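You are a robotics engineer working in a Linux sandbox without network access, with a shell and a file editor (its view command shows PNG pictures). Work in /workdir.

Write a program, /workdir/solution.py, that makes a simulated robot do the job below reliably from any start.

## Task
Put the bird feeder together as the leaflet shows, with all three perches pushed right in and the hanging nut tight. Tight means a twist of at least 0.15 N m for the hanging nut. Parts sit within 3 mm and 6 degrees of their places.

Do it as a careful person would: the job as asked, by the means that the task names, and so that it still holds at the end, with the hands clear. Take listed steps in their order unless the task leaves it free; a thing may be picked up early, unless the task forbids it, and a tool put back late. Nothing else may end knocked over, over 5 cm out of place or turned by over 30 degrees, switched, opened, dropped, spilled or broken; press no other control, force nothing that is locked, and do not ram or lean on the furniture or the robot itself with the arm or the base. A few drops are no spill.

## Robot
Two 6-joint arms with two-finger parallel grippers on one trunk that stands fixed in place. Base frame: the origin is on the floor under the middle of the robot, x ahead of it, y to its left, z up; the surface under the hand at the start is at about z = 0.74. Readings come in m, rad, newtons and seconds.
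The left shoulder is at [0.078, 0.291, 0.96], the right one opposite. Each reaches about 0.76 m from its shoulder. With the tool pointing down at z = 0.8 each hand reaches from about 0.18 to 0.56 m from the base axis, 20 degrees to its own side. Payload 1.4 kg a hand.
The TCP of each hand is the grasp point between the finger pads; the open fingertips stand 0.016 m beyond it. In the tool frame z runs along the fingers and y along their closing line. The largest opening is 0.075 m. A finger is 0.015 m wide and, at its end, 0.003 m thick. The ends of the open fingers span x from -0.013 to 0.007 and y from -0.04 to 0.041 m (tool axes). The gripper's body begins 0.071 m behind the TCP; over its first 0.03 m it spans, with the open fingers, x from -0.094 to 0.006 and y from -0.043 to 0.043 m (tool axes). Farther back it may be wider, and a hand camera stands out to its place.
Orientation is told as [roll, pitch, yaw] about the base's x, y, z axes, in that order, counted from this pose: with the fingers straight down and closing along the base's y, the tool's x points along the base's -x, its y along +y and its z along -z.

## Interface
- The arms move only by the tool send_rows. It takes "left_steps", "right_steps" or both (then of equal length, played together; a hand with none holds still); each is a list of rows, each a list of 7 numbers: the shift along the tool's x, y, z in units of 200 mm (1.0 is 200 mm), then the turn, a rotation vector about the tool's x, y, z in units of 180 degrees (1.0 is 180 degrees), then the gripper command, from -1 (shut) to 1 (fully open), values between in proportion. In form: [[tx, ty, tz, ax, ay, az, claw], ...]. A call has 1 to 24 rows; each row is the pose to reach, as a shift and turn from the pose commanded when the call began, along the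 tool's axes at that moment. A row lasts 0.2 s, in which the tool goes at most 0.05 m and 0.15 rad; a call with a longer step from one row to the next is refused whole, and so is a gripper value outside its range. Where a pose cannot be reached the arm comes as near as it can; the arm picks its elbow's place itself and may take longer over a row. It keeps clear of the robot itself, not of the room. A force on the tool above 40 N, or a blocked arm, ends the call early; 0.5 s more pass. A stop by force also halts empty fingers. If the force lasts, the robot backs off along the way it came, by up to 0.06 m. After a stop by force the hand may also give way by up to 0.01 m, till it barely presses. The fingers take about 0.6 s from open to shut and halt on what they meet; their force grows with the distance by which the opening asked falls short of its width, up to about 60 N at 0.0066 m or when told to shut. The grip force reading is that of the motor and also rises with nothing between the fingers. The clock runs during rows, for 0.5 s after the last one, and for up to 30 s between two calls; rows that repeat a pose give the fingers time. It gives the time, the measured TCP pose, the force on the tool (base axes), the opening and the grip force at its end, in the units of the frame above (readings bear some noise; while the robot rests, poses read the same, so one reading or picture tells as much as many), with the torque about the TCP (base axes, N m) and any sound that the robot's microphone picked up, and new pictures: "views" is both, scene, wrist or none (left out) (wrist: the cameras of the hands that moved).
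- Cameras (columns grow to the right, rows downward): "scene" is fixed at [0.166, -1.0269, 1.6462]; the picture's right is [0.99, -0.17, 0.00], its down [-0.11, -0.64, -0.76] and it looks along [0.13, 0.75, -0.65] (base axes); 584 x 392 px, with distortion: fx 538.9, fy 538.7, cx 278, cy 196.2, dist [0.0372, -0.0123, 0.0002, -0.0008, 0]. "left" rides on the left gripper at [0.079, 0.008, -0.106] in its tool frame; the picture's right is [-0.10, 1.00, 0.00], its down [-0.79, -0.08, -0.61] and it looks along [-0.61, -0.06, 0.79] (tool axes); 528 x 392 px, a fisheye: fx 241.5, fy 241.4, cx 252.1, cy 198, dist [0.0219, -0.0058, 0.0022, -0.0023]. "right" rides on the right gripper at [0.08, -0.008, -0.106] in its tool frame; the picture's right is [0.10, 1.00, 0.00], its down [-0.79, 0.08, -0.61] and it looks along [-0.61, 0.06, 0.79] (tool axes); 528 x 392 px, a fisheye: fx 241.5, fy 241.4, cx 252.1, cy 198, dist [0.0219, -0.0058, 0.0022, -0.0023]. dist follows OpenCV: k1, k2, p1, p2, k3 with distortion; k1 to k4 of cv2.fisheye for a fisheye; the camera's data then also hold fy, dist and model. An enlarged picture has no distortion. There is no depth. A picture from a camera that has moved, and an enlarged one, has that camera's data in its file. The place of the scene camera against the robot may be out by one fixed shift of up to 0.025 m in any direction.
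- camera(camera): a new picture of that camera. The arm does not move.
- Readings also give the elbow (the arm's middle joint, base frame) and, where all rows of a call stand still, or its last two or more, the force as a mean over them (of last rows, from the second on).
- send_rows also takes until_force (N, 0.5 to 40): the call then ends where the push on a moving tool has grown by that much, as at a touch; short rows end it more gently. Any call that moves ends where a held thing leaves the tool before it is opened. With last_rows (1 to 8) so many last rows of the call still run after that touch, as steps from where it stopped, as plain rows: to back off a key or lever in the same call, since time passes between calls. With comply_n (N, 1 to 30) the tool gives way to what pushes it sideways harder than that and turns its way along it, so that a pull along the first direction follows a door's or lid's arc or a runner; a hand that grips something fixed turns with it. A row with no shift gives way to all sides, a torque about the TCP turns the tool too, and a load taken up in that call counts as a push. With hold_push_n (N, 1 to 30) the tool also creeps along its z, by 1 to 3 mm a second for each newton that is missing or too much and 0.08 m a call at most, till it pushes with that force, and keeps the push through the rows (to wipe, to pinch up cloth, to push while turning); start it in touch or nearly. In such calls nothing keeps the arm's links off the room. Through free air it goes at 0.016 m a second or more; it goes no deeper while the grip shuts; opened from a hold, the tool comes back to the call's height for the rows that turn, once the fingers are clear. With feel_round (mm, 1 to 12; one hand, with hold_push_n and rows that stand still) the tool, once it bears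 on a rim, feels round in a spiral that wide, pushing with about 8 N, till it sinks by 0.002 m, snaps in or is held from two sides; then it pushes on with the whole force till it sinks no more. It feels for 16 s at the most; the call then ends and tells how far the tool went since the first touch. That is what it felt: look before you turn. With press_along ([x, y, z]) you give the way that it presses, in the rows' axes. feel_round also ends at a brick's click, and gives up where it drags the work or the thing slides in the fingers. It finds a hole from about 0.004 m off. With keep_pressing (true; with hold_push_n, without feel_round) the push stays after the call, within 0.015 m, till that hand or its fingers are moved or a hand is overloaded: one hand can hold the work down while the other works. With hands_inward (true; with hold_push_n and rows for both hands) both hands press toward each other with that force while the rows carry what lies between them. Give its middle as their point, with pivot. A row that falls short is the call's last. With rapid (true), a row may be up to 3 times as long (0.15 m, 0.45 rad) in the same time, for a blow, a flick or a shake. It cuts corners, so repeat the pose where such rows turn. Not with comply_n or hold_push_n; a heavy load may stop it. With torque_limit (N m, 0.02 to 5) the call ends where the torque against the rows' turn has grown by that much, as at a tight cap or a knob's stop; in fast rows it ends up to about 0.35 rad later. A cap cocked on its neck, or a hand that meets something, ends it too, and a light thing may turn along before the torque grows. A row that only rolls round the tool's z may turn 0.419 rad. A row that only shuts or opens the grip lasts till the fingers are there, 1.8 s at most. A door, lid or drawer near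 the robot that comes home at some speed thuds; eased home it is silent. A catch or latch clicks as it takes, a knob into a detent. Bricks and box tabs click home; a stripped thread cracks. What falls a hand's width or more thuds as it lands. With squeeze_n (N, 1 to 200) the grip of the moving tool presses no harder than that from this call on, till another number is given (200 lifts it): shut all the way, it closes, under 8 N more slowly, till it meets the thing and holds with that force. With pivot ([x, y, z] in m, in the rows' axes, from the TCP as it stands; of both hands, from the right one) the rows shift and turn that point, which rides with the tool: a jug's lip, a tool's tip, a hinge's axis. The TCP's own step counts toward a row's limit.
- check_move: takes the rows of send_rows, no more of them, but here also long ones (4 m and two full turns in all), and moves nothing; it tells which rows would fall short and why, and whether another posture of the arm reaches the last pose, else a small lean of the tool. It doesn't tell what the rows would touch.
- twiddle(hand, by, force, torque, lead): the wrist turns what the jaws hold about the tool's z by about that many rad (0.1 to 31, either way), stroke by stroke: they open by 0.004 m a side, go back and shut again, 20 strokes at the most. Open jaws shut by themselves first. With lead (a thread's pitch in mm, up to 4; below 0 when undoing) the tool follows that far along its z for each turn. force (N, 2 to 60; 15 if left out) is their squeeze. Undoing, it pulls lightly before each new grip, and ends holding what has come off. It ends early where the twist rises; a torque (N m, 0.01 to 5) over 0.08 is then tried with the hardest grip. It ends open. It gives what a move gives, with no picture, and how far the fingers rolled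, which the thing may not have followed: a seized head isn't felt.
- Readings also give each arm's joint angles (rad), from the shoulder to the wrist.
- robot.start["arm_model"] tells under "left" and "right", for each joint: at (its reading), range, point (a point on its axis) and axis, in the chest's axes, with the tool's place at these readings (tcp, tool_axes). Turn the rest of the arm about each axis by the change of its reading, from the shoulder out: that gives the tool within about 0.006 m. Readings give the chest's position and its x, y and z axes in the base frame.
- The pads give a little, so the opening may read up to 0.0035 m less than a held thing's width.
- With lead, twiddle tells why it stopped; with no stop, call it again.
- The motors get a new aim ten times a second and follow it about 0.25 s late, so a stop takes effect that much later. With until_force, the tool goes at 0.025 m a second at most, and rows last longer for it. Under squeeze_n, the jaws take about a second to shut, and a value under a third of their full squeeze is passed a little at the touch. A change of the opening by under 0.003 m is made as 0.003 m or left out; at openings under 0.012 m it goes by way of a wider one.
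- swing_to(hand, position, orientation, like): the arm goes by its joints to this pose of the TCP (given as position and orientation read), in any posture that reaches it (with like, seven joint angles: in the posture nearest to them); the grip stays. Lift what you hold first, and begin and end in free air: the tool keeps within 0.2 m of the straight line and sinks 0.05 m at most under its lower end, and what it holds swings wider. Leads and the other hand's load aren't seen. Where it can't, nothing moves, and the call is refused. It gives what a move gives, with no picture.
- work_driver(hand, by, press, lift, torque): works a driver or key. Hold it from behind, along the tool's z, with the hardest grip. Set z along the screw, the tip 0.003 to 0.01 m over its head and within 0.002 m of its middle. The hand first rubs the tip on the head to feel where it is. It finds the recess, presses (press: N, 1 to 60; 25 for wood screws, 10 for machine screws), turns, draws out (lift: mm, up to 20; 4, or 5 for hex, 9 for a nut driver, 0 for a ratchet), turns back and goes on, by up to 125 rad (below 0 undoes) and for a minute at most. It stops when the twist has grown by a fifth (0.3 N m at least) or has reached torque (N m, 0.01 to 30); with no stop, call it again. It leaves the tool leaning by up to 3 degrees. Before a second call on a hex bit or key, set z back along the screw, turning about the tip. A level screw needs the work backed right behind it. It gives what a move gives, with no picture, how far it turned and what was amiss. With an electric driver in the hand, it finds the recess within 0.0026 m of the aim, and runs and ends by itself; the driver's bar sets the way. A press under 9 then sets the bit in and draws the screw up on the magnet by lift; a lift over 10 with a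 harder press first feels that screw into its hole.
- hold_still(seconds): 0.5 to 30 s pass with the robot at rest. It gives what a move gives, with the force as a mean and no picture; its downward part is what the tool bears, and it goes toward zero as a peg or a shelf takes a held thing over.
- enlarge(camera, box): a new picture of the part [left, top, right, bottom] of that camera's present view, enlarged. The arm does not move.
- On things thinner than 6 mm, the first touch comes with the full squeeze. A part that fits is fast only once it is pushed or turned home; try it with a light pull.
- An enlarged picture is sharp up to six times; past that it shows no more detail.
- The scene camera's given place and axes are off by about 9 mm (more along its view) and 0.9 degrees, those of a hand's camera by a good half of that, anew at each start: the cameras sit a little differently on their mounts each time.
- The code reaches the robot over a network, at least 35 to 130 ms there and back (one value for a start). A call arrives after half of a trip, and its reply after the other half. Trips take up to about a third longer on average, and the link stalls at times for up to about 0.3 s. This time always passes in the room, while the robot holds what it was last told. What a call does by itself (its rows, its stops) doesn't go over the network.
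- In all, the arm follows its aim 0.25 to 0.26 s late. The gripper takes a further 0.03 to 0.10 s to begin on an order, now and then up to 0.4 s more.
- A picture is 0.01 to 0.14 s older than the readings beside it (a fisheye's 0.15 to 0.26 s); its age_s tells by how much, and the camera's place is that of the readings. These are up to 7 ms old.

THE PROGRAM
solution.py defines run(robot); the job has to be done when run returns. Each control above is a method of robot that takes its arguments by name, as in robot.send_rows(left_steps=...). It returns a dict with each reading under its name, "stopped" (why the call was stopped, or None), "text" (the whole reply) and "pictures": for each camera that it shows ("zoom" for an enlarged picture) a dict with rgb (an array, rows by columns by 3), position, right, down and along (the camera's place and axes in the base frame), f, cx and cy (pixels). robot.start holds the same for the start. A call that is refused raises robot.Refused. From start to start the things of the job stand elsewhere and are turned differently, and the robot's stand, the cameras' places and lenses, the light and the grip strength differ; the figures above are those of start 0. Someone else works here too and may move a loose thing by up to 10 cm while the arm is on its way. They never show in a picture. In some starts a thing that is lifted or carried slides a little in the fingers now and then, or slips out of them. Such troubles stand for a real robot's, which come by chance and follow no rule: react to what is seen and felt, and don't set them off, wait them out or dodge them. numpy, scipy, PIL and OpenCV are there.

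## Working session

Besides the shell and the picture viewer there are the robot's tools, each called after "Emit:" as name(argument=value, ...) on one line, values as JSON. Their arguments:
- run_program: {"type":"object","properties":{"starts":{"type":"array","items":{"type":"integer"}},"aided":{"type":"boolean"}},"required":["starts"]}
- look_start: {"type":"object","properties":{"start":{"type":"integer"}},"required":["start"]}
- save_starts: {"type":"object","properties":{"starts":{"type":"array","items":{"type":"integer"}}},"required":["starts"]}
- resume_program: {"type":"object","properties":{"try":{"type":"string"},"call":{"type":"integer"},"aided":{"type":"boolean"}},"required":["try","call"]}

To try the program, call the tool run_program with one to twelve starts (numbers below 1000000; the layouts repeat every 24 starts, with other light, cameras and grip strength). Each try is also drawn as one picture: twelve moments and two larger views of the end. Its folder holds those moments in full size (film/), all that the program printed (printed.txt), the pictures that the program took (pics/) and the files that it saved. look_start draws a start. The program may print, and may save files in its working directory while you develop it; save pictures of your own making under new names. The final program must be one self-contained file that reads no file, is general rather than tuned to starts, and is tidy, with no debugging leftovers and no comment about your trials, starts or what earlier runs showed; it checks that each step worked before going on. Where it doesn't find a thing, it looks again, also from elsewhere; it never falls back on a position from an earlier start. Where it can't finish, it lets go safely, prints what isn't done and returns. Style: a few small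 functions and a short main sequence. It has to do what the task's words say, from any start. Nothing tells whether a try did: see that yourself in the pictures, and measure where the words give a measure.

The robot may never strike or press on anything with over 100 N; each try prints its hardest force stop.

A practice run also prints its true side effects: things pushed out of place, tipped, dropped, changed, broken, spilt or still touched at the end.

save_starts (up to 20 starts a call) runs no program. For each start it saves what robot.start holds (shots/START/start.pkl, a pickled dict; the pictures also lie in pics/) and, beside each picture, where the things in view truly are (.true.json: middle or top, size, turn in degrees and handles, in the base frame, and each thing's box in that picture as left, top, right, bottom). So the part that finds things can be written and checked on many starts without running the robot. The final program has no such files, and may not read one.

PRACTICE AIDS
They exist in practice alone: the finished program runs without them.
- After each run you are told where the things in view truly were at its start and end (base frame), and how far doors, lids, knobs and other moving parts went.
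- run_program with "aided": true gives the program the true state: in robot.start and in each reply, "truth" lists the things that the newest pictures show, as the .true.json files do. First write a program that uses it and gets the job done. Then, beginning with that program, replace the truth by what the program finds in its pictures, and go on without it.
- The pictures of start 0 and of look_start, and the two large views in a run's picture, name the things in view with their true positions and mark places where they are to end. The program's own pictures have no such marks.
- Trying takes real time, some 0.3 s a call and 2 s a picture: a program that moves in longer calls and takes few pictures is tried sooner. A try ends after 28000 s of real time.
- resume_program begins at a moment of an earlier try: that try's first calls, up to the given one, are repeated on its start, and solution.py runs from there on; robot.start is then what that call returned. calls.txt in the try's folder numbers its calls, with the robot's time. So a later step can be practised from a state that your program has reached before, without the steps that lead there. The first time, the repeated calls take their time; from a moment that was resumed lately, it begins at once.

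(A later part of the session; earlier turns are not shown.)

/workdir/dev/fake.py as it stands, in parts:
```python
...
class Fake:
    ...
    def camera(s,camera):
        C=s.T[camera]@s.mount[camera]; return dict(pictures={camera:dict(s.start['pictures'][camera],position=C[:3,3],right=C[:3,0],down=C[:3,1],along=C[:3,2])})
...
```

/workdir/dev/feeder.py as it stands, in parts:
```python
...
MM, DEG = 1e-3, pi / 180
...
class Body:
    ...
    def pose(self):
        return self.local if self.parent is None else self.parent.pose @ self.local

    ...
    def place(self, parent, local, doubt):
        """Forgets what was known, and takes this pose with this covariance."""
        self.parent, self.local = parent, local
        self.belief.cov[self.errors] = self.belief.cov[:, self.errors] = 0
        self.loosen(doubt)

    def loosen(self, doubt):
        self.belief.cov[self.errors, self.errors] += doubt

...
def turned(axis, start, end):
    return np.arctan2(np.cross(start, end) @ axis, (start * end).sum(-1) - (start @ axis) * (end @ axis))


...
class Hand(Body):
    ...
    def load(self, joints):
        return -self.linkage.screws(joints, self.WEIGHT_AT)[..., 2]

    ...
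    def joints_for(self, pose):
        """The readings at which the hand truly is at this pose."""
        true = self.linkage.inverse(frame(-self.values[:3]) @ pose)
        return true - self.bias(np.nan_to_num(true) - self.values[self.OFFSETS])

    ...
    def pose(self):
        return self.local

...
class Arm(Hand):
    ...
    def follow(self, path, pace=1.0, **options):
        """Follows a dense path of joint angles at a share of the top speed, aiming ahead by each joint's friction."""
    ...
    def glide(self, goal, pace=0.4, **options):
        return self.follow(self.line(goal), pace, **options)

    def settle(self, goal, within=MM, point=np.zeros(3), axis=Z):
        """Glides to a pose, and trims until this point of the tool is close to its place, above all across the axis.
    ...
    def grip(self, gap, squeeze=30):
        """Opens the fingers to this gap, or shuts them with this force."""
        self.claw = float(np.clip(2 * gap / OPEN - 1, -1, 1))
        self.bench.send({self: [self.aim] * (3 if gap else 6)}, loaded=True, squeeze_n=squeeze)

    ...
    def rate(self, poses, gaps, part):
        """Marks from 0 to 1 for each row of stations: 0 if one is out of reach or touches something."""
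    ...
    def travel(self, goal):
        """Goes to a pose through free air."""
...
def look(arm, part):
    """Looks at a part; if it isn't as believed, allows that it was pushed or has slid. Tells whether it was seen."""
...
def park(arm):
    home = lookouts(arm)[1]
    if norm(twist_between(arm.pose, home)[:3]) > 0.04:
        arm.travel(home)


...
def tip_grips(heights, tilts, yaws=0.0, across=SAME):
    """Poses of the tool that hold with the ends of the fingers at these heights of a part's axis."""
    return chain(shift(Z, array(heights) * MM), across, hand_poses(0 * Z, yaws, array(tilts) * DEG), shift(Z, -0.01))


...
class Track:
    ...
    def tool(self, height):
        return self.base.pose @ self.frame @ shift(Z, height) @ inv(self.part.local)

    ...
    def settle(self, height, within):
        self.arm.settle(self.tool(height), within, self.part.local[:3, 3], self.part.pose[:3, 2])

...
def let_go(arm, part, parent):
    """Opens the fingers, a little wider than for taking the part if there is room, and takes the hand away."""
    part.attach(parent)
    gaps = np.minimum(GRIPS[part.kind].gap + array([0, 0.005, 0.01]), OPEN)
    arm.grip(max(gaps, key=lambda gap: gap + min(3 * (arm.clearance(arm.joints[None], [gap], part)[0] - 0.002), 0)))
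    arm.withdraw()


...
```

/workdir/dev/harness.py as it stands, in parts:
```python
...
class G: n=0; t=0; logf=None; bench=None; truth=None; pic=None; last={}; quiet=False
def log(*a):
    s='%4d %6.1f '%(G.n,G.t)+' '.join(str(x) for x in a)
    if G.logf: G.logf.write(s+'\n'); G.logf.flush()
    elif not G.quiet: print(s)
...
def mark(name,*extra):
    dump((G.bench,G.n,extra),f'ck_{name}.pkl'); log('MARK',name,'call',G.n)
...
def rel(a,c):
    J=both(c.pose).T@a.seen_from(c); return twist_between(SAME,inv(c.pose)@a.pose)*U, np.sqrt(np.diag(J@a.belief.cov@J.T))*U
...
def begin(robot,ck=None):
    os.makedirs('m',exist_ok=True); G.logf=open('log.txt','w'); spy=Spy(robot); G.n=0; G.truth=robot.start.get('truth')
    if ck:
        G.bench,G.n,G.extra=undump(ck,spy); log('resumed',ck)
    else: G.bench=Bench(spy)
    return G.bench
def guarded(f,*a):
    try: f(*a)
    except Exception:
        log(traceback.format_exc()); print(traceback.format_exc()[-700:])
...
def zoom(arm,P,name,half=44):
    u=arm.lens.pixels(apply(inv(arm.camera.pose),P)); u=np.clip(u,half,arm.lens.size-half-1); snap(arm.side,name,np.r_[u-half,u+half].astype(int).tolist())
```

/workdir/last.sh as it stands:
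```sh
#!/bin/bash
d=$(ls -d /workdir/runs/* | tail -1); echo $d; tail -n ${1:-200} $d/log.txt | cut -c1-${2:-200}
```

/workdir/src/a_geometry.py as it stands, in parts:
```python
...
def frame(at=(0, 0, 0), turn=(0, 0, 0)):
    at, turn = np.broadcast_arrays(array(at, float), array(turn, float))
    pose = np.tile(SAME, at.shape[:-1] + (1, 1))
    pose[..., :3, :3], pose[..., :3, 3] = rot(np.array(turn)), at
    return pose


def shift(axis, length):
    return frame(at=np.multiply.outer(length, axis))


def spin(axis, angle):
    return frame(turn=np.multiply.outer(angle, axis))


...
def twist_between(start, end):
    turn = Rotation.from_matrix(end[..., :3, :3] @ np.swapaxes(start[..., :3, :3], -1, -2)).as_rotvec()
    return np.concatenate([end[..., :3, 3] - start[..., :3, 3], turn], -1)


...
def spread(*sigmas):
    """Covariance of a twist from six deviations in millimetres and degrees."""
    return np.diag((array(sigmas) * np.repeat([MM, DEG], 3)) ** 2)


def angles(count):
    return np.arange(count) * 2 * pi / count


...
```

View /workdir/start0/pics/000_scene.png

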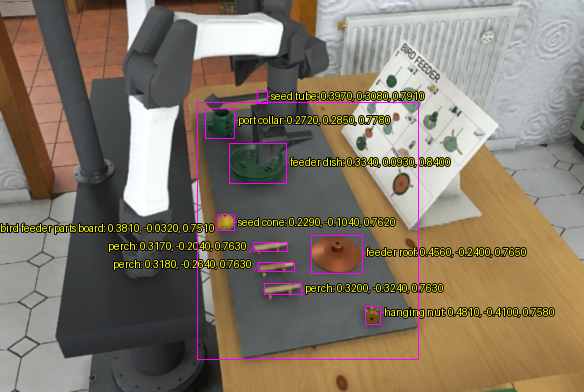

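```bash
cd /workdir; cat > solution.py <<'EOF'
import sys; sys.path.insert(0,'/workdir/dev')
from harness import *
def truth(b):
    b.robot.camera(camera='scene'); T={t['name']:t for t in G.truth}
    log('   truth',[(k[-4:],T[k]['centre'],T[k]['yaw'],T[k]['tilt'],T[k]['foot_top_z']) for k in ('hanging nut','feeder dish') if k in T])
def go(b):
    G.moves=False; nut=b.nut; dish=b.dish; track,=G.extra; arm=track.arm
    arm.glide(track.tool(.177),.2); truth(b)
    let_go(arm,nut,dish); truth(b)
    yaw=np.arctan2(nut.local[1,0],nut.local[0,0])
    nut.place(dish,frame((0,0,.178),Z*yaw),spread(.5,.5,1,2,2,5))
    for o in (b.roof,nut): look(arm.other,o)
    log(*rel(nut,dish)); zoom(arm.other,b.rod.pose[:3,3],'z1')
    mark('nut_free')
    holds=tip_grips(23,(0,-15),pi/2)
    for a in b.arms:
        ways=dish.pose@shift(Z,.175)@spin(Z,angles(24)[:,None]-np.linspace(0,pi,7))
        m=a.rate(ways[:,None]@holds[None,:,None],[.04,.005],nut); log(a.side,m.T)
def run(robot):
    b=begin(robot,'/workdir/runs/046_start9/ck_nut_on.pkl'); guarded(go,b)
EOF
```

```text
(no output)
```

Emit:
resume_program(try="046_start9", call=533, aided=true)

```text
start 9: the program ran to its end; ended at 854 s after 8 calls; force stops 0; side effects: none; picture: runs/047_start9/film.png
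truly, at the start (base frame, m): feeder dish middle [0.296, 0.043, 0.84], turned 131.0 degrees; seed cone middle [0.241, 0.199, 0.762], turned -175.0 degrees; port collar middle [0.27, 0.307, 0.778], turned 85.0 degrees; perch middle [0.308, -0.151, 0.763], turned -90.0 degrees; perch middle [0.309, -0.211, 0.763], turned -90.0 degrees; perch middle [0.309, -0.271, 0.763], turned -90.0 degrees; seed tube middle [0.372, 0.2, 0.791], turned -163.0 degrees; feeder roof middle [0.461, -0.164, 0.765], turned -109.0 degrees; hanging nut middle [0.42, -0.306, 0.758], turned -112.0 degrees; bird feeder parts board middle [0.376, 0.019, 0.751], turned -90.0 degrees; bird feeder leaflet middle [0.71, 0.114, 0.873], turned -103.0 degrees
truly, at the end (base frame, m): feeder dish middle [0.275, -0.011, 0.84], turned 163.0 degrees; port collar middle [0.267, -0.012, 0.792], turned -78.0 degrees; perch middle [0.295, 0.054, 0.785], turned 162.0 degrees; perch middle [0.32, -0.061, 0.785], turned 42.0 degrees; perch middle [0.209, -0.024, 0.785], turned -82.0 degrees; seed tube middle [0.275, -0.01, 0.855], turned -11.0 degrees; feeder roof middle [0.275, -0.01, 0.905], turned -1.0 degrees; hanging nut middle [0.275, -0.011, 0.949], turned -176.0 degrees; bird feeder parts board middle [0.376, 0.019, 0.751], turned -90.0 degrees; bird feeder leaflet middle [0.71, 0.114, 0.873], turned -103.0 degrees
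```

```bash
cd /workdir; ./last.sh 40 260
```

```text
/workdir/runs/047_start9
 533    0.0 resumed /workdir/runs/046_start9/ck_nut_on.pkl
 535  848.5    truth [(' nut', [0.275, -0.011, 0.949], -176.0, 0, [0.927, 0.971]), ('dish', [0.275, -0.011, 0.84], 163.0, 0, [0.749, 0.931])]
 538  852.5    truth [(' nut', [0.275, -0.011, 0.949], -176.0, 0, [0.927, 0.971]), ('dish', [0.275, -0.011, 0.84], 163.0, 0, [0.749, 0.931])]
 539  852.5 see L roof ok agree 0.83 chi 1.1 size 200 [ 0.1 -0.5 -0.1 -0.1  0.1  0. ] 0.3s
 540  852.5 see L nut ok agree 0.72 chi 1.1 size 149 [-0.1 -1.  -0.3  0.1  0.4  0.7] 0.6s
 540  852.5 [ -0.23  -0.04 177.67   0.4   -0.06  20.71] [0.43 0.25 0.2  0.38 0.4  1.31]
 541  852.5 MARK nut_free call 541
 541  852.5 left [[0. 0. 0. 0. 0. 0. 0. 0. 0. 0. 0. 0. 0. 0. 0. 0. 0. 0. 0. 0. 0. 0. 0. 0.]
 [0. 0. 0. 0. 0. 0. 0. 0. 0. 0. 0. 0. 0. 0. 0. 0. 0. 0. 0. 0. 0. 0. 0. 0.]]
 541  852.5 right [[0.34 0.   0.   0.   0.   0.   0.   0.   0.   0.   0.   0.   0.   0.   0.   0.   0.   0.   0.   0.   0.   0.33 0.34 0.33]
 [0.19 0.   0.   0.   0.   0.   0.   0.   0.   0.   0.   0.   0.   0.   0.   0.   0.   0.   0.   0.   0.   0.07 0.28 0.31]]
```

```bash
cd /workdir; cat > solution.py <<'EOF'
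import sys; sys.path.insert(0,'/workdir/dev')
from harness import *
def truth(b):
    b.robot.camera(camera='scene'); T={t['name']:t for t in G.truth}
    log('   truth',[(k[-4:],T[k]['centre'],T[k]['yaw'],T[k]['tilt'],T[k]['foot_top_z']) for k in ('hanging nut','feeder dish') if k in T])
def go(b):
    G.moves=False; nut=b.nut; dish=b.dish; arm=b.right
    park(b.left)
    holds=tip_grips(23,(0,-15),pi/2); starts=angles(24)
    ways=dish.pose@shift(Z,.175)@spin(Z,starts[:,None]-np.linspace(0,pi,7))
    m=arm.rate(ways[:,None]@holds[None,:,None],[.04,.005],nut); i,j=np.unravel_index(m.argmax(),m.shape); start,hold=starts[i],holds[j]
    def tool(yaw,dz=0): return dish.pose@frame(nut.local[:3,3]+Z*dz)@spin(Z,yaw)@hold
    yaw=start-(start-np.arctan2(nut.local[1,0],nut.local[0,0]))%pi
    log(start,yaw); arm.grip(.04); arm.travel(tool(yaw,.035)); 
    for o in (b.roof,nut): look(arm,o)
    arm.settle(tool(yaw,.01),2*MM); look(arm,nut); mark('eye0')
    for stroke in range(12):
        arm.settle(tool(yaw),1*MM); arm.grip(0,40); log('gap',arm.gap,arm.force,G.reply['right_wrist_torque'])
        ys=np.linspace(yaw,start-pi,40); 
        path=arm.joints_for(array([tool(y,-.0015*k/39) for k,y in enumerate(ys)]))
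        st=arm.follow(path,1,torque_limit=.25); log('stroke',stroke,st,arm.force,G.reply['right_wrist_torque'],(twist_between(arm.pose,tool(start-pi))*U).round(1)); truth(b)
        done=turned(Z,tool(yaw)[:3,1],arm.pose[:3,1]); done=(done-.3)%(-2*pi)+.3
        arm.grip(.04)
        nut.local=shift(Z,done/2/pi*.00125)@nut.local@spin(Z,done); nut.loosen(spread(.1,.1,.5,.2,.2,3)); dish.loosen(spread(1,1,0,0,0,2))
        for o in (b.roof,nut): look(arm,o)
        log('nut',*rel(nut,dish)); truth(b); mark('eye%d'%(stroke+1))
        if st: break
        arm.follow(arm.joints_for(array([tool(y) for y in np.linspace(start-pi,start,40)]))); yaw=start
def run(robot):
    b=begin(robot,'/workdir/runs/047_start9/ck_nut_free.pkl'); guarded(go,b)
EOF
```

```text
(no output)
```

Emit:
resume_program(try="047_start9", call=541, aided=true)

```text
start 9: the program ran to its end; ended at 1145 s after 152 calls; force stops 0; side effects: none; picture: runs/048_start9/film.png
truly, at the start (base frame, m): feeder dish middle [0.296, 0.043, 0.84], turned 131.0 degrees; seed cone middle [0.241, 0.199, 0.762], turned -175.0 degrees; port collar middle [0.27, 0.307, 0.778], turned 85.0 degrees; perch middle [0.308, -0.151, 0.763], turned -90.0 degrees; perch middle [0.309, -0.211, 0.763], turned -90.0 degrees; perch middle [0.309, -0.271, 0.763], turned -90.0 degrees; seed tube middle [0.372, 0.2, 0.791], turned -163.0 degrees; feeder roof middle [0.461, -0.164, 0.765], turned -109.0 degrees; hanging nut middle [0.42, -0.306, 0.758], turned -112.0 degrees; bird feeder parts board middle [0.376, 0.019, 0.751], turned -90.0 degrees; bird feeder leaflet middle [0.71, 0.114, 0.873], turned -103.0 degrees
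truly, at the end (base frame, m): feeder dish middle [0.275, -0.012, 0.84], turned 161.0 degrees; port collar middle [0.267, -0.013, 0.792], turned -80.0 degrees; perch middle [0.297, 0.052, 0.785], turned 160.0 degrees; perch middle [0.318, -0.063, 0.785], turned 41.0 degrees; perch middle [0.209, -0.023, 0.785], turned -84.0 degrees; seed tube middle [0.276, -0.011, 0.855], turned -13.0 degrees; feeder roof middle [0.275, -0.012, 0.905], turned -2.0 degrees; hanging nut middle [0.275, -0.012, 0.943], turned -51.0 degrees; bird feeder parts board middle [0.376, 0.019, 0.751], turned -90.0 degrees
```

```bash
cd /workdir; ./last.sh 120 220
```

```text
/workdir/runs/048_start9
 541    0.0 resumed /workdir/runs/047_start9/ck_nut_free.pkl
 542  857.3 5.759586531581287 3.5030424981623236
 546  865.6 see R roof ok agree 0.84 chi 0.6 size 200 [-0.5 -0.4  0.6 -0.1 -0.   0. ] 0.3s
 547  865.6 see R nut ok agree 0.62 chi 9.0 size 196 [ 0.2 -0.   0.7  0.2  0.6  0.8] 0.5s
 550  869.4 see R nut ok agree 0.60 chi 14.4 size 200 [ 2.  -1.1 -0.2  0.  -0.1 -0.4] 0.6s
 550  869.4 MARK eye0 call 550
 556  878.2 gap 0.0051 [-1.  -0.5  0.8] [0.28, 0.1, 0.04]
 557  882.3 stroke 0 None [1.2 2.8 3.1] [-0.33, 0.01, 0.03] [-0.9  0.4 -1.8 -0.1  0.9  0.1]
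 558  882.3    truth [(' nut', [0.275, -0.011, 0.949], 133.0, 0, [0.927, 0.971]), ('dish', [0.275, -0.011, 0.84], 163.0, 0, [0.749, 0.931])]
 560  883.8 see R roof ok agree 0.89 chi 1.3 size 200 [ 1.2 -0.2 -0.3 -0.2 -0.  -0. ] 0.3s
 561  883.8 see R nut ok agree 0.62 chi 3.9 size 200 [ 0.5 -0.3  0.1  0.4 -0.1 -0.4] 0.6s
 561  883.8 nut [ -0.21  -0.31 178.12   0.85   0.02 -29.91] [0.32 0.21 0.35 0.26 0.25 1.8 ]
 562  883.8    truth [(' nut', [0.275, -0.011, 0.949], 133.0, 0, [0.927, 0.97]), ('dish', [0.275, -0.011, 0.84], 163.0, 0, [0.749, 0.931])]
 562  883.8 MARK eye1 call 562
 566  896.6 gap 0.0048 [ 1.4  1.7 -0.4] [-0.02, 0.04, 0.01]
 568  904.6 stroke 1 None [1.4 1.7 2.2] [-0.25, -0.03, 0.05] [-0.2  0.9  0.5 -0.7  0.2 -0.1]
 569  904.6    truth [(' nut', [0.275, -0.011, 0.948], -47.0, 0, [0.927, 0.97]), ('dish', [0.275, -0.011, 0.84], 162.0, 0, [0.749, 0.931])]
 571  906.2 see R roof ok agree 0.91 chi 0.7 size 200 [-0.1  0.5 -0.1 -0.1  0.   0. ] 0.3s
 572  906.2 see R nut ok agree 0.62 chi 1.2 size 200 [ 0.2 -0.2 -0.4  0.3  0.  -0.4] 0.6s
 572  906.2 nut [ -0.25  -0.35 177.49  -0.17  -1.26 149.95] [0.32 0.22 0.39 0.27 0.25 2.44]
 573  906.2    truth [(' nut', [0.275, -0.011, 0.948], -47.0, 0, [0.927, 0.97]), ('dish', [0.275, -0.011, 0.84], 162.0, 0, [0.749, 0.931])]
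 573  906.2 MARK eye2 call 573
 577  918.9 gap 0.0048 [1.8 1.6 0.6] [-0.12, 0.09, 0.01]
 579  926.9 stroke 2 None [1.1 1.4 2.4] [-0.08, 0.05, 0.04] [-0.2  1.1 -0.2 -0.3  0.1 -0.6]
 580  926.9    truth [(' nut', [0.275, -0.011, 0.948], 134.0, 0, [0.926, 0.969]), ('dish', [0.275, -0.011, 0.84], 162.0, 0, [0.749, 0.931])]
 582  928.4 see R roof ok agree 0.87 chi 0.8 size 200 [ 0.6 -0.4  0.1 -0.2 -0.  -0. ] 0.3s
 583  928.4 see R nut ok agree 0.61 chi 1.8 size 199 [-0.1 -0.2 -0.1  0.3  0.1  0.1] 0.6s
 583  928.4 nut [ -0.35  -0.31 176.8    1.04  -0.27 -29.01] [0.32 0.23 0.4  0.27 0.26 2.94]
 584  928.4    truth [(' nut', [0.275, -0.011, 0.948], 134.0, 0, [0.926, 0.969]), ('dish', [0.275, -0.011, 0.84], 162.0, 0, [0.749, 0.931])]
 584  928.4 MARK eye3 call 584
 589  942.2 gap 0.0048 [ 0.1 -0.1  0.1] [-0.06, 0.03, -0.03]
 591  949.9 stroke 3 None [0.8 1.1 0.7] [-0.02, 0.06, 0.06] [ 0.5  0.2  0.4 -0.4 -0.2 -0.2]
 592  949.9    truth [(' nut', [0.275, -0.011, 0.947], -47.0, 0, [0.926, 0.969]), ('dish', [0.275, -0.011, 0.84], 162.0, 0, [0.749, 0.931])]
 594  951.4 see R roof ok agree 0.92 chi 0.7 size 200 [ 0.3 -0.7 -0.2 -0.2  0.   0. ] 0.3s
 595  951.4 see R nut ok agree 0.61 chi 0.6 size 200 [ 0.   0.1 -0.2  0.3  0.1 -0.9] 0.5s
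 595  951.4 nut [ -0.32  -0.31 176.04  -0.47  -1.56 150.45] [0.32 0.24 0.41 0.27 0.26 3.35]
 596  951.4    truth [(' nut', [0.275, -0.011, 0.947], -47.0, 0, [0.926, 0.969]), ('dish', [0.275, -0.011, 0.84], 162.0, 0, [0.749, 0.931])]
 596  951.4 MARK eye4 call 596
 602  966.1 gap 0.0048 [ 0.   0.8 -0.2] [-0.03, 0.03, -0.04]
 604  973.8 stroke 4 None [1.1 0.9 1.8] [0.02, 0.04, 0.04] [ 0.7 -0.1 -0.7 -0.4 -0.5 -0.4]
 605  973.8    truth [(' nut', [0.275, -0.011, 0.947], 133.0, 0, [0.925, 0.968]), ('dish', [0.275, -0.011, 0.84], 162.0, 0, [0.749, 0.931])]
 607  975.3 see R roof ok agree 0.93 chi 0.5 size 200 [ 0.2 -0.2  0.1 -0.2 -0.  -0. ] 0.3s
 608  975.3 see R nut ok agree 0.63 chi 0.4 size 199 [-0.2  0.1  0.2  0.1  0.  -0.4] 0.6s
 608  975.3 nut [ -0.33  -0.26 175.41   1.19  -0.41 -29.25] [0.33 0.24 0.41 0.27 0.26 3.73]
 609  975.3    truth [(' nut', [0.275, -0.011, 0.947], 133.0, 0, [0.925, 0.968]), ('dish', [0.275, -0.011, 0.84], 162.0, 0, [0.749, 0.931])]
 609  975.3 MARK eye5 call 609
 613  988.1 gap 0.0048 [-0.2 -0.9 -0.4] [0.02, 0.01, -0.03]
 615  995.7 stroke 5 None [0.5 1.  1.5] [-0.01, 0.09, 0.01] [ 1.4 -0.2 -1.3 -0.5 -0.2 -0.4]
 616  995.7    truth [(' nut', [0.275, -0.011, 0.946], -47.0, 0, [0.925, 0.968]), ('dish', [0.275, -0.011, 0.84], 162.0, 0, [0.749, 0.931])]
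 618  997.2 see R roof ok agree 0.91 chi 1.1 size 200 [-1.   0.6  0.2 -0.1  0.1 -0.3] 0.4s
 619  997.2 see R nut ok agree 0.61 chi 0.9 size 200 [-0.3  0.2  0.5  0.2  0.2 -0.6] 0.6s
 619  997.2 nut [ -0.34  -0.2  174.91  -0.64  -1.76 151.03] [0.33 0.24 0.42 0.28 0.26 4.04]
 620  997.2    truth [(' nut', [0.275, -0.011, 0.946], -47.0, 0, [0.925, 0.968]), ('dish', [0.275, -0.011, 0.84], 162.0, 0, [0.749, 0.931])]
 620  997.2 MARK eye6 call 620
 625 1011.2 gap 0.0048 [ 0.2 -0.9  0.8] [-0.09, 0.01, 0.0]
 627 1018.8 stroke 6 None [0.9 1.3 2.4] [-0.06, 0.04, 0.04] [ 0.4  1.  -1.  -0.3  0.2  0.2]
 628 1018.8    truth [(' nut', [0.275, -0.011, 0.946], 131.0, 0, [0.924, 0.967]), ('dish', [0.275, -0.011, 0.84], 162.0, 0, [0.749, 0.931])]
 630 1020.3 see R roof ok agree 0.90 chi 0.5 size 200 [-0.4 -0.2  0.1 -0.2  0.  -0. ] 0.2s
 631 1020.3 see R nut ok agree 0.62 chi 1.1 size 200 [-0.2  0.1  0.6  0.3  0.2 -0.9] 0.5s
 631 1020.3 nut [ -0.35  -0.18 174.59   1.47  -0.53 -29.66] [0.33 0.25 0.42 0.27 0.26 4.35]
 632 1020.3    truth [(' nut', [0.275, -0.011, 0.946], 131.0, 0, [0.924, 0.967]), ('dish', [0.275, -0.011, 0.84], 162.0, 0, [0.749, 0.931])]
 632 1020.3 MARK eye7 call 632
 635 1032.1 gap 0.0048 [0.5 0.9 0.2] [0.03, 0.06, 0.02]
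 637 1039.8 stroke 7 None [1.9 0.4 1.4] [0.16, 0.25, 0.05] [-0.1  1.6 -0.4 -0.3 -0.1  0. ]
 638 1039.8    truth [(' nut', [0.275, -0.012, 0.945], -49.0, 0, [0.924, 0.967]), ('dish', [0.275, -0.012, 0.84], 162.0, 0, [0.749, 0.931])]
 640 1041.4 see R roof ok agree 0.89 chi 0.5 size 200 [-0.  -0.   0.3 -0.1  0.  -0.6] 0.3s
 641 1041.4 see R nut ok agree 0.63 chi 1.5 size 200 [-0.4  0.   0.4  0.2  0.2 -0.1] 0.5s
 641 1041.4 nut [ -0.42  -0.11 174.07  -0.8   -2.14 150.83] [0.33 0.25 0.42 0.27 0.26 4.59]
 642 1041.4    truth [(' nut', [0.275, -0.012, 0.945], -49.0, 0, [0.924, 0.967]), ('dish', [0.275, -0.012, 0.84], 162.0, 0, [0.749, 0.931])]
 642 1041.4 MARK eye8 call 642
 649 1057.2 gap 0.0048 [1.7 1.3 0.4] [-0.1, 0.13, -0.06]
 651 1064.8 stroke 8 None [1.  0.7 1.8] [-0.16, 0.0, 0.06] [-0.8  2.   0.1 -0.2  0.2 -0.1]
 652 1064.8    truth [(' nut', [0.275, -0.012, 0.945], 131.0, 0, [0.923, 0.966]), ('dish', [0.275, -0.012, 0.84], 161.0, 0, [0.749, 0.931])]
 654 1066.3 see R roof ok agree 0.92 chi 0.6 size 200 [ 0.5 -0.5  0.2 -0.1 -0.  -0.2] 0.2s
 655 1066.3 see R nut ok agree 0.63 chi 1.0 size 199 [-0.3  0.   0.5  0.1  0.2 -0.6] 0.5s
 655 1066.3 nut [ -0.47  -0.05 173.62   1.68  -0.63 -29.09] [0.33 0.25 0.42 0.27 0.26 4.87]
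 656 1066.3    truth [(' nut', [0.275, -0.012, 0.945], 131.0, 0, [0.923, 0.966]), ('dish', [0.275, -0.012, 0.84], 161.0, 0, [0.749, 0.931])]
 656 1066.3 MARK eye9 call 656
 660 1079.4 gap 0.0048 [ 1.7 -0.2 -1.1] [-0.03, 0.04, -0.01]
 662 1087.8 stroke 9 None [1.2 1.5 1.3] [-0.04, 0.02, 0.02] [ 0.3  1.3 -0.2 -0.5 -0.3 -0. ]
 663 1087.8    truth [(' nut', [0.275, -0.012, 0.944], -50.0, 0, [0.923, 0.966]), ('dish', [0.275, -0.012, 0.84], 161.0, 0, [0.749, 0.931])]
 665 1089.3 see R roof ok agree 0.90 chi 0.4 size 200 [-0.6  0.2  0.2 -0.1  0.  -0.4] 0.2s
 666 1089.3 see R nut ok agree 0.61 chi 1.0 size 200 [-0.3 -0.   0.2  0.1  0.1 -0.6] 0.3s
 666 1089.3 nut [ -0.54   0.   173.03  -0.92  -2.37 151.  ] [0.33 0.25 0.42 0.27 0.26 5.07]
 667 1089.3    truth [(' nut', [0.275, -0.012, 0.944], -50.0, 0, [0.923, 0.966]), ('dish', [0.275, -0.012, 0.84], 161.0, 0, [0.749, 0.931])]
 667 1089.3 MARK eye10 call 667
 671 1102.0 gap 0.0048 [-0.8 -1.  -0.6] [0.03, 0.02, 0.01]
 673 1109.6 stroke 10 None [1.2 0.2 2.2] [0.24, 0.07, 0.03] [-0.5  1.1 -1.1 -0.2 -0.4 -0.5]
 674 1109.6    truth [(' nut', [0.275, -0.012, 0.944], 130.0, 0, [0.922, 0.966]), ('dish', [0.275, -0.012, 0.84], 161.0, 0, [0.749, 0.931])]
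 676 1111.1 see R roof ok agree 0.91 chi 0.6 size 200 [ 0.3 -0.5  0.2 -0.1  0.  -0.1] 0.3s
 677 1111.1 see R nut ok agree 0.62 chi 0.7 size 200 [-0.2  0.1  0.5  0.1  0.2 -0.8] 0.6s
 677 1111.1 nut [ -0.56   0.05 172.6    1.85  -0.71 -28.75] [0.33 0.25 0.42 0.27 0.26 5.32]
 678 1111.1    truth [(' nut', [0.275, -0.012, 0.944], 130.0, 0, [0.922, 0.965]), ('dish', [0.275, -0.012, 0.84], 161.0, 0, [0.749, 0.931])]
 678 1111.1 MARK eye11 call 678
 684 1126.2 gap 0.0048 [1.6 2.1 1.2] [-0.17, 0.18, 0.0]
 686 1134.2 stroke 11 None [1.1 0.4 1.7] [-0.01, -0.02, 0.05] [ 0.2  1.4 -0.3  0.1  0.3 -0. ]
 687 1134.2    truth [(' nut', [0.275, -0.012, 0.943], -51.0, 0, [0.922, 0.965]), ('dish', [0.275, -0.012, 0.84], 161.0, 0, [0.749, 0.931])]
 689 1135.9 see R roof ok agree 0.87 chi 0.4 size 200 [-0.2 -0.3 -0.1 -0.1  0.   0.2] 0.3s
 690 1135.9 see R nut ok agree 0.63 chi 0.3 size 200 [-0.1  0.1  0.4  0.1  0.1 -0.9] 0.4s
 690 1135.9 nut [ -0.55   0.06 172.16  -0.96  -2.57 150.62] [0.33 0.25 0.42 0.27 0.26 5.53]
 691 1135.9    truth [(' nut', [0.275, -0.012, 0.943], -51.0, 0, [0.922, 0.965]), ('dish', [0.275, -0.012, 0.84], 161.0, 0, [0.749, 0.931])]
 691 1135.9 MARK eye12 call 691
```

```bash
cd /workdir; cat > solution.py <<'EOF'
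import sys; sys.path.insert(0,'/workdir/dev')
from harness import *
def truth(b):
    b.robot.camera(camera='scene'); T={t['name']:t for t in G.truth}
    log('   truth',[(k[-4:],T[k]['centre'],T[k]['yaw'],T[k]['tilt'],T[k]['foot_top_z']) for k in ('hanging nut','feeder dish') if k in T])
def go(b):
    G.moves=False; nut=b.nut; dish=b.dish; arm=b.right
    holds=tip_grips(23,(0,-15),pi/2); start=5.759586531581287; hold=holds[0]
    def tool(yaw,dz=0): return dish.pose@frame(nut.local[:3,3]+Z*dz)@spin(Z,yaw)@hold
    for stroke in range(2):
        arm.follow(arm.joints_for(array([tool(y) for y in np.linspace(start-pi,start,40)]))); yaw=start
        arm.settle(tool(yaw),1*MM); arm.grip(0,40); log('gap',arm.gap,arm.force,G.reply['right_wrist_torque']); mark('grip%d'%stroke)
        ys=np.linspace(yaw,start-pi,19)
        for y0,y1 in zip(ys,ys[1:]):
            path=arm.joints_for(array([tool(y,-.001) for y in np.linspace(y0,y1,5)]))
            st=arm.follow(path,.5); tq=G.reply['right_wrist_torque']; log('stroke',stroke,st,arm.gap,arm.force,tq,(twist_between(arm.pose,tool(y1))*U).round(1)); truth(b)
            if abs(tq[2])>.2: n=G.__dict__.setdefault('nn',0) if 0 else getattr(G,'nn',0); G.nn=n+1
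            if getattr(G,'nn',0)>4: arm.grip(.04); truth(b); return
        arm.grip(.04)
def run(robot):
    b=begin(robot,'/workdir/runs/048_start9/ck_eye12.pkl'); guarded(go,b)
EOF
tail -3 runs/048_start9/calls.txt
```

```text
691 1137.0 s camera
692 1142.0 s send_rows
693 1144.6 s send_rows
```

Emit:
resume_program(try="048_start9", call=691, aided=true)

```text
start 9: the program ran to its end; ended at 1204 s after 52 calls; force stops 0; side effects: none; picture: runs/049_start9/film.png
truly, at the start (base frame, m): feeder dish middle [0.296, 0.043, 0.84], turned 131.0 degrees; seed cone middle [0.241, 0.199, 0.762], turned -175.0 degrees; port collar middle [0.27, 0.307, 0.778], turned 85.0 degrees; perch middle [0.308, -0.151, 0.763], turned -90.0 degrees; perch middle [0.309, -0.211, 0.763], turned -90.0 degrees; perch middle [0.309, -0.271, 0.763], turned -90.0 degrees; seed tube middle [0.372, 0.2, 0.791], turned -163.0 degrees; feeder roof middle [0.461, -0.164, 0.765], turned -109.0 degrees; hanging nut middle [0.42, -0.306, 0.758], turned -112.0 degrees; bird feeder parts board middle [0.376, 0.019, 0.751], turned -90.0 degrees; bird feeder leaflet middle [0.71, 0.114, 0.873], turned -103.0 degrees
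truly, at the end (base frame, m): feeder dish middle [0.273, -0.008, 0.84], turned 121.0 degrees; port collar middle [0.266, -0.004, 0.792], turned -119.0 degrees; perch middle [0.331, 0.028, 0.785], turned 121.0 degrees; perch middle [0.274, -0.075, 0.785], turned 1.0 degrees; perch middle [0.215, 0.025, 0.785], turned -123.0 degrees; seed tube middle [0.273, -0.008, 0.855], turned -52.0 degrees; feeder roof middle [0.273, -0.008, 0.905], turned -42.0 degrees; hanging nut middle [0.273, -0.008, 0.943], turned 110.0 degrees; bird feeder parts board middle [0.376, 0.019, 0.751], turned -90.0 degrees
```

```bash
cd /workdir; ./last.sh 120 220
```

```text
/workdir/runs/049_start9
 691    0.0 resumed /workdir/runs/048_start9/ck_eye12.pkl
 694 1147.7 gap 0.0048 [0.1 1.1 0.2] [-0.01, 0.04, 0.0]
 694 1147.7 MARK grip0 call 694
 695 1149.5 stroke 0 None 0.0048 [-0.7 -0.8 -0.3] [-0.08, 0.1, 0.05] [ 0.2  0.7 -0.   0.1  0.3 -0.8]
 696 1149.5    truth [(' nut', [0.275, -0.012, 0.943], -60.0, 0, [0.922, 0.965]), ('dish', [0.275, -0.012, 0.84], 161.0, 0, [0.749, 0.931])]
 697 1151.4 stroke 0 None 0.0048 [1.1 0.7 1.2] [-0.07, 0.12, 0.06] [-0.1  0.3  0.1  0.2  0.1 -0.2]
 698 1151.4    truth [(' nut', [0.275, -0.012, 0.943], -71.0, 0, [0.922, 0.965]), ('dish', [0.275, -0.012, 0.84], 161.0, 0, [0.749, 0.931])]
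 699 1153.3 stroke 0 None 0.0048 [-1.4  0.  -0.4] [-0.29, 0.09, 0.05] [-0.2  0.4 -0.2 -0.   0.1  0.2]
 700 1153.3    truth [(' nut', [0.275, -0.012, 0.943], -81.0, 0, [0.922, 0.965]), ('dish', [0.275, -0.012, 0.84], 161.0, 0, [0.749, 0.931])]
 701 1155.3 stroke 0 None 0.0048 [-2.  -1.2  0.3] [-0.31, 0.11, 0.05] [-0.4  0.7 -0.1  0.1 -0.1  0. ]
 702 1155.3    truth [(' nut', [0.275, -0.012, 0.943], -91.0, 0, [0.922, 0.965]), ('dish', [0.275, -0.012, 0.84], 161.0, 0, [0.749, 0.931])]
 703 1157.2 stroke 0 None 0.0048 [-0.1 -1.2  0.9] [-0.23, 0.21, 0.05] [-0.6  0.1 -0.1  0.1 -0.1  0. ]
 704 1157.2    truth [(' nut', [0.275, -0.012, 0.943], -101.0, 0, [0.922, 0.965]), ('dish', [0.275, -0.012, 0.84], 161.0, 0, [0.749, 0.931])]
 705 1159.2 stroke 0 None 0.0048 [2.5 2.  3.1] [-0.19, 0.24, 0.05] [-0.9  0.4 -0.2 -0.  -0.1  0.3]
 706 1159.2    truth [(' nut', [0.275, -0.012, 0.943], -111.0, 0, [0.922, 0.965]), ('dish', [0.275, -0.012, 0.84], 161.0, 0, [0.749, 0.931])]
 707 1161.1 stroke 0 None 0.0048 [ 0.1 -0.5 -0.1] [-0.07, 0.3, 0.06] [-0.6  0.3 -0.  -0.  -0.1  0.4]
 708 1161.1    truth [(' nut', [0.275, -0.012, 0.943], -121.0, 0, [0.922, 0.965]), ('dish', [0.275, -0.012, 0.84], 161.0, 0, [0.749, 0.931])]
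 709 1163.0 stroke 0 None 0.0048 [3.  0.6 3.3] [0.0, 0.31, 0.04] [-0.8  0.1  0.1 -0.  -0.1  0.3]
 710 1163.0    truth [(' nut', [0.275, -0.012, 0.943], -131.0, 0, [0.922, 0.965]), ('dish', [0.275, -0.012, 0.84], 161.0, 0, [0.749, 0.931])]
 711 1164.9 stroke 0 None 0.0048 [2.4 1.7 0.5] [-0.22, 0.38, 0.06] [-0.7  0.8 -0.7 -0.4  0.1  0.6]
 712 1164.9    truth [(' nut', [0.274, -0.012, 0.943], -142.0, 0, [0.922, 0.965]), ('dish', [0.274, -0.012, 0.84], 161.0, 0, [0.749, 0.931])]
 713 1166.8 stroke 0 None 0.0048 [2.5 1.4 1.5] [0.01, 0.34, 0.06] [-1.2  0.8 -0.5 -0.2 -0.   0.6]
 714 1166.8    truth [(' nut', [0.274, -0.012, 0.943], -152.0, 0, [0.922, 0.965]), ('dish', [0.275, -0.012, 0.84], 161.0, 0, [0.749, 0.931])]
 715 1168.9 stroke 0 None 0.0048 [1.  0.5 2.4] [0.17, 0.19, 0.04] [-1.3  1.  -0.4 -0.1  0.   0.4]
 716 1168.9    truth [(' nut', [0.274, -0.012, 0.943], -161.0, 0, [0.922, 0.965]), ('dish', [0.275, -0.012, 0.84], 161.0, 0, [0.749, 0.931])]
 717 1170.8 stroke 0 None 0.0048 [2.7 1.4 2.5] [0.05, 0.31, 0.07] [-0.7  1.  -0.5 -0.3  0.1  0.6]
 718 1170.8    truth [(' nut', [0.274, -0.012, 0.943], -172.0, 0, [0.922, 0.965]), ('dish', [0.274, -0.012, 0.84], 161.0, 0, [0.749, 0.931])]
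 719 1172.7 stroke 0 None 0.0048 [ 0.9 -0.3  2.4] [0.28, 0.11, 0.07] [-0.3  2.2 -0.3 -0.2 -0.   0.1]
 720 1172.7    truth [(' nut', [0.273, -0.013, 0.943], 179.0, 0, [0.921, 0.965]), ('dish', [0.273, -0.013, 0.84], 159.0, 0, [0.749, 0.931])]
 721 1174.6 stroke 0 None 0.0048 [2.6 1.  3. ] [0.17, 0.26, 0.1] [ 0.4  3.2 -0.3  0.  -0.1  0.1]
 722 1174.6    truth [(' nut', [0.272, -0.013, 0.943], 169.0, 0, [0.921, 0.965]), ('dish', [0.272, -0.013, 0.84], 158.0, 0, [0.749, 0.931])]
 723 1176.5 stroke 0 None 0.0048 [1.7 0.7 1.7] [0.05, 0.15, 0.2] [ 1.7  1.4 -0.1 -0.1 -0.1 -0.4]
 724 1176.5    truth [(' nut', [0.27, -0.011, 0.943], 160.0, 0, [0.921, 0.965]), ('dish', [0.27, -0.011, 0.84], 154.0, 0, [0.749, 0.931])]
 725 1178.4 stroke 0 None 0.0048 [1.7 0.9 2.1] [-0.02, 0.08, 0.22] [ 2.3 -0.2 -0.2  0.  -0.1 -0.1]
 726 1178.4    truth [(' nut', [0.269, -0.009, 0.943], 150.0, 0, [0.921, 0.965]), ('dish', [0.269, -0.009, 0.84], 151.0, 0, [0.749, 0.931])]
 727 1180.4 stroke 0 None 0.0051 [-0.3 -0.2  2.1] [-0.07, 0.05, 0.39] [ 2.4  0.4 -0.2  0.  -0.  -1.4]
 728 1180.4    truth [(' nut', [0.269, -0.01, 0.943], 142.0, 0, [0.921, 0.965]), ('dish', [0.269, -0.01, 0.84], 150.0, 0, [0.749, 0.931])]
 729 1182.3 stroke 0 None 0.0051 [0.5 0.8 2.6] [-0.14, 0.13, 0.36] [ 0.8  1.5 -0.1 -0.1 -0.   0.6]
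 730 1182.3    truth [(' nut', [0.271, -0.011, 0.943], 130.0, 0, [0.921, 0.965]), ('dish', [0.271, -0.011, 0.84], 140.0, 0, [0.749, 0.931])]
 737 1198.7 gap 0.0048 [-1.1  0.4  0.4] [-0.03, -0.28, 0.0]
 737 1198.7 MARK grip1 call 737
 738 1200.5 stroke 1 None 0.0048 [-2.2  0.1 -0.8] [-0.11, -0.13, 0.21] [ 0.4 -1.9  0.1 -0.3 -0.3 -2. ]
 739 1200.5    truth [(' nut', [0.272, -0.006, 0.943], 121.0, 0, [0.921, 0.965]), ('dish', [0.272, -0.006, 0.84], 132.0, 0, [0.749, 0.931])]
 740 1202.4 stroke 1 None 0.0048 [-2.  -2.2  0.5] [0.15, 0.0, 0.37] [ 0.1  0.1  0.1 -0.1 -0.1 -0.2]
 741 1202.4    truth [(' nut', [0.273, -0.008, 0.943], 110.0, 0, [0.921, 0.965]), ('dish', [0.273, -0.008, 0.84], 121.0, 0, [0.749, 0.931])]
 743 1203.9    truth [(' nut', [0.273, -0.008, 0.943], 110.0, 0, [0.921, 0.965]), ('dish', [0.273, -0.008, 0.84], 121.0, 0, [0.749, 0.931])]
```

```bash
cd /workdir; cat dev/fake.py | head -60; ls shots/3 shots/3/pics; python3 - <<'EOF'
import json,glob
for s in range(24):
    T={}
    for f in sorted(glob.glob(f'shots/{s}/pics/*.true.json'))+sorted(glob.glob(f'shots/{s}/*.true.json')):
        d=json.load(open(f)); d=d if isinstance(d,list) else d.get('things',d)
        for t in d:
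            T.setdefault(t['name'],{})[tuple(t.get('centre',t.get('middle',[0,0]))[:2])]=t.get('yaw')
    print(s,' '.join('%s%s'%(k.split()[-1][:4],''.join('(%.2f %.2f%s)'%(*p,' %d'%y if k.endswith(('nut','board')) else '') for p,y in sorted(v.items(),key=lambda a:-a[0][1])[:1])) for k,v in sorted(T.items()) if 'leaf' not in k), len(T.get('perch',[])))
EOF
```

```text
"a kinematic stand-in for smoke tests"
from harness import *
class Fake:
    class Refused(Exception): pass
    def __init__(s,n):
        s.start=pickle.load(open(f'/workdir/shots/{n}/start.pkl','rb')); s.T={h:tool_pose(s.start,h) for h in('left','right')}; s.r=dict(s.start,stopped=None,text='',pictures={})
        s.mount={h:inv(s.T[h])@Picture(s.start['pictures'][h]).read_pose for h in s.T}
    def send_rows(s,**k):
        for h in s.T:
            if h+'_steps' in k:
                R=array(k[h+'_steps']); P=frame(R[:,:3]*.2,R[:,3:6]*pi); d=twist_between(np.r_[SAME[None],P[:-1]],P)
                assert len(R)<=24 and norm(d[:,:3]).max()<.05 and norm(d[:,3:]).max()<.15,(len(R),d)
                s.T[h]=s.T[h]@P[-1]; s.r[h+'_position']=s.T[h][:3,3]; s.r[h+'_orientation']=Rotation.from_matrix(s.T[h][:3,:3]@FINGERS_DOWN[:3,:3]).as_euler('xyz'); s.r[h+'_finger_gap']=(R[-1,6]+1)/2*.075
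        return s.r
    def camera(s,camera):
        C=s.T[camera]@s.mount[camera]; return dict(pictures={camera:dict(s.start['pictures'][camera],position=C[:3,3],right=C[:3,0],down=C[:3,1],along=C[:3,2])})
    def enlarge(s,camera,box):
        assert 0<=box[0]<box[2]<=528 and 0<=box[1]<box[3]<=392,box
        return dict(pictures={'zoom':s.camera(camera)['pictures'][camera]})
shots/3:
pics
start.pkl

shots/3/pics:
000_left.json
000_left.png
000_left.true.json
000_right.json
000_right.png
000_right.true.json
000_scene.json
000_scene.png
000_scene.true.json
0 boar(0.38 -0.03 -89) dish(0.33 0.09) roof(0.46 -0.24) nut(0.48 -0.41 156) perc(0.32 -0.20) coll(0.27 0.28) cone(0.23 -0.10) tube(0.40 0.31) 3
1 boar(0.39 0.05 -90) dish(0.45 0.04) roof(0.24 0.03) nut(0.45 -0.23 139) perc(0.32 -0.12) coll(0.41 0.22) cone(0.52 0.26) tube(0.41 0.42) 3
2 boar(0.43 0.00 -89) dish(0.35 0.06) roof(0.55 -0.15) nut(0.41 -0.33 -70) perc(0.37 -0.17) coll(0.55 0.23) cone(0.55 0.14) tube(0.30 0.22) 3
3 boar(0.48 0.06 -91) beak(0.49 -0.70) dish(0.39 -0.00) roof(0.57 -0.10) nut(0.58 -0.30 124) perc(0.41 -0.11) coll(0.45 0.47) cone(0.36 0.27) tube(0.51 0.33) spon(0.64 -0.60) 3
4 boar(0.39 0.01 -90) dish(0.38 -0.03) roof(0.51 -0.18) nut(0.39 -0.30 -34) perc(0.32 -0.17) coll(0.46 0.26) cone(0.45 0.11) tube(0.23 0.12) 3
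5 boar(0.39 0.01 -90) dish(0.43 0.02) roof(0.44 -0.20) nut(0.40 -0.32 -17) perc(0.32 -0.15) coll(0.33 0.39) cone(0.54 0.24) tube(0.27 0.28) 3
6 boar(0.44 -0.03 -89) dish(0.34 -0.09) roof(0.55 -0.19) nut(0.45 -0.33 55) perc(0.37 -0.20) coll(0.44 0.38) cone(0.29 0.03) tube(0.50 0.25) 3
7 dish(0.47 -0.05) roof(0.63 -0.03) nut(0.57 -0.40 -134) perc(0.47 -0.25) coll(0.39 0.17) cone(0.43 0.07) tube(0.56 0.14) 3
8 boar(0.39 -0.00 -90) dish(0.41 -0.00) roof(0.24 0.01) nut(0.53 -0.38 7) perc(0.32 -0.17) coll(0.29 0.28) cone(0.36 0.17) tube(0.47 0.31) 3
9 boar(0.38 0.02 -90) dish(0.30 0.04) roof(0.46 -0.16) nut(0.42 -0.31 -112) perc(0.31 -0.15) coll(0.27 0.31) cone(0.24 0.20) tube(0.37 0.20) 3
10 boar(0.40 -0.04 -90) dish(0.30 -0.02) roof(0.47 -0.20) nut(0.44 -0.44 173) perc(0.33 -0.21) coll(0.48 0.25) cone(0.31 0.27) tube(0.47 0.08) 3
11 boar(0.39 0.10 -91) dish(0.41 0.10) roof(0.25 0.02) nut(0.46 -0.24 164) perc(0.32 -0.07) coll(0.51 0.28) cone(0.21 0.18) tube(0.34 0.46) 3
12 boar(0.39 -0.04 -90) dish(0.39 0.00) roof(0.49 -0.26) nut(0.53 -0.42 57) perc(0.32 -0.21) coll(0.47 0.15) cone(0.21 -0.15) tube(0.23 0.01) 3
13 beak(0.49 -0.80) dish(0.48 -0.05) roof(0.65 -0.38) nut(0.51 -0.46 135) perc(0.42 -0.22) coll(0.51 0.14) cone(0.36 0.02) tube(0.52 0.34) 3
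14 boar(0.49 0.06 -90) beak(0.49 -0.70) dish(0.51 0.08) roof(0.52 -0.36) nut(0.53 -0.25 16) perc(0.42 -0.12) coll(0.48 0.43) cone(0.37 0.01) tube(0.30 0.11) spon(0.64 -0.60) 3
15 boar(0.33 0.02 -90) dish(0.31 0.05) roof(0.38 -0.23) nut(0.42 -0.37 162) perc(0.26 -0.15) coll(0.26 0.40) cone(0.35 0.20) tube(0.38 0.41) 3
16 boar(0.33 0.08 -90) dish(0.25 0.07) roof(0.45 -0.11) nut(0.29 -0.25 -88) perc(0.26 -0.09) coll(0.45 0.22) cone(0.24 0.32) tube(0.38 0.42) 3
17 boar(0.34 0.01 -90) dish(0.35 -0.01) roof(0.44 -0.20) nut(0.37 -0.32 144) perc(0.27 -0.17) coll(0.38 0.19) cone(0.23 0.24) tube(0.31 0.36) 3
18 boar(0.44 0.01 -89) dish(0.46 0.01) roof(0.29 -0.01) nut(0.45 -0.38 67) perc(0.37 -0.16) coll(0.55 0.28) cone(0.57 0.12) tube(0.44 0.35) 3
19 boar(0.44 0.01 -90) dish(0.48 0.03) roof(0.61 -0.30) nut(0.45 -0.36 -26) perc(0.37 -0.17) coll(0.35 0.30) cone(0.31 -0.05) tube(0.34 0.07) 3
20 boar(0.34 0.06 -90) dish(0.26 0.06) roof(0.40 -0.14) nut(0.37 -0.34 -61) perc(0.27 -0.12) coll(0.37 0.42) cone(0.44 0.09) tube(0.26 0.31) 3
21 boar(0.44 0.05 -89) beak(0.44 -0.70) dish(0.41 0.04) roof(0.62 -0.27) nut(0.52 -0.33 106) perc(0.38 -0.12) coll(0.43 0.39) cone(0.38 0.28) tube(0.28 0.28) spon(0.58 -0.60) 3
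22 boar(0.39 -0.10 -90) dish(0.34 -0.06) roof(0.46 -0.32) nut(0.38 -0.42 -79) perc(0.32 -0.27) coll(0.50 0.06) cone(0.21 0.01) tube(0.47 0.18) 3
23 boar(0.49 -0.04 -90) beak(0.49 -0.80) dish(0.50 -0.07) roof(0.59 -0.29) nut(0.59 -0.42 -65) perc(0.42 -0.21) coll(0.53 0.14) cone(0.39 0.23) tube(0.36 0.11) 3
```

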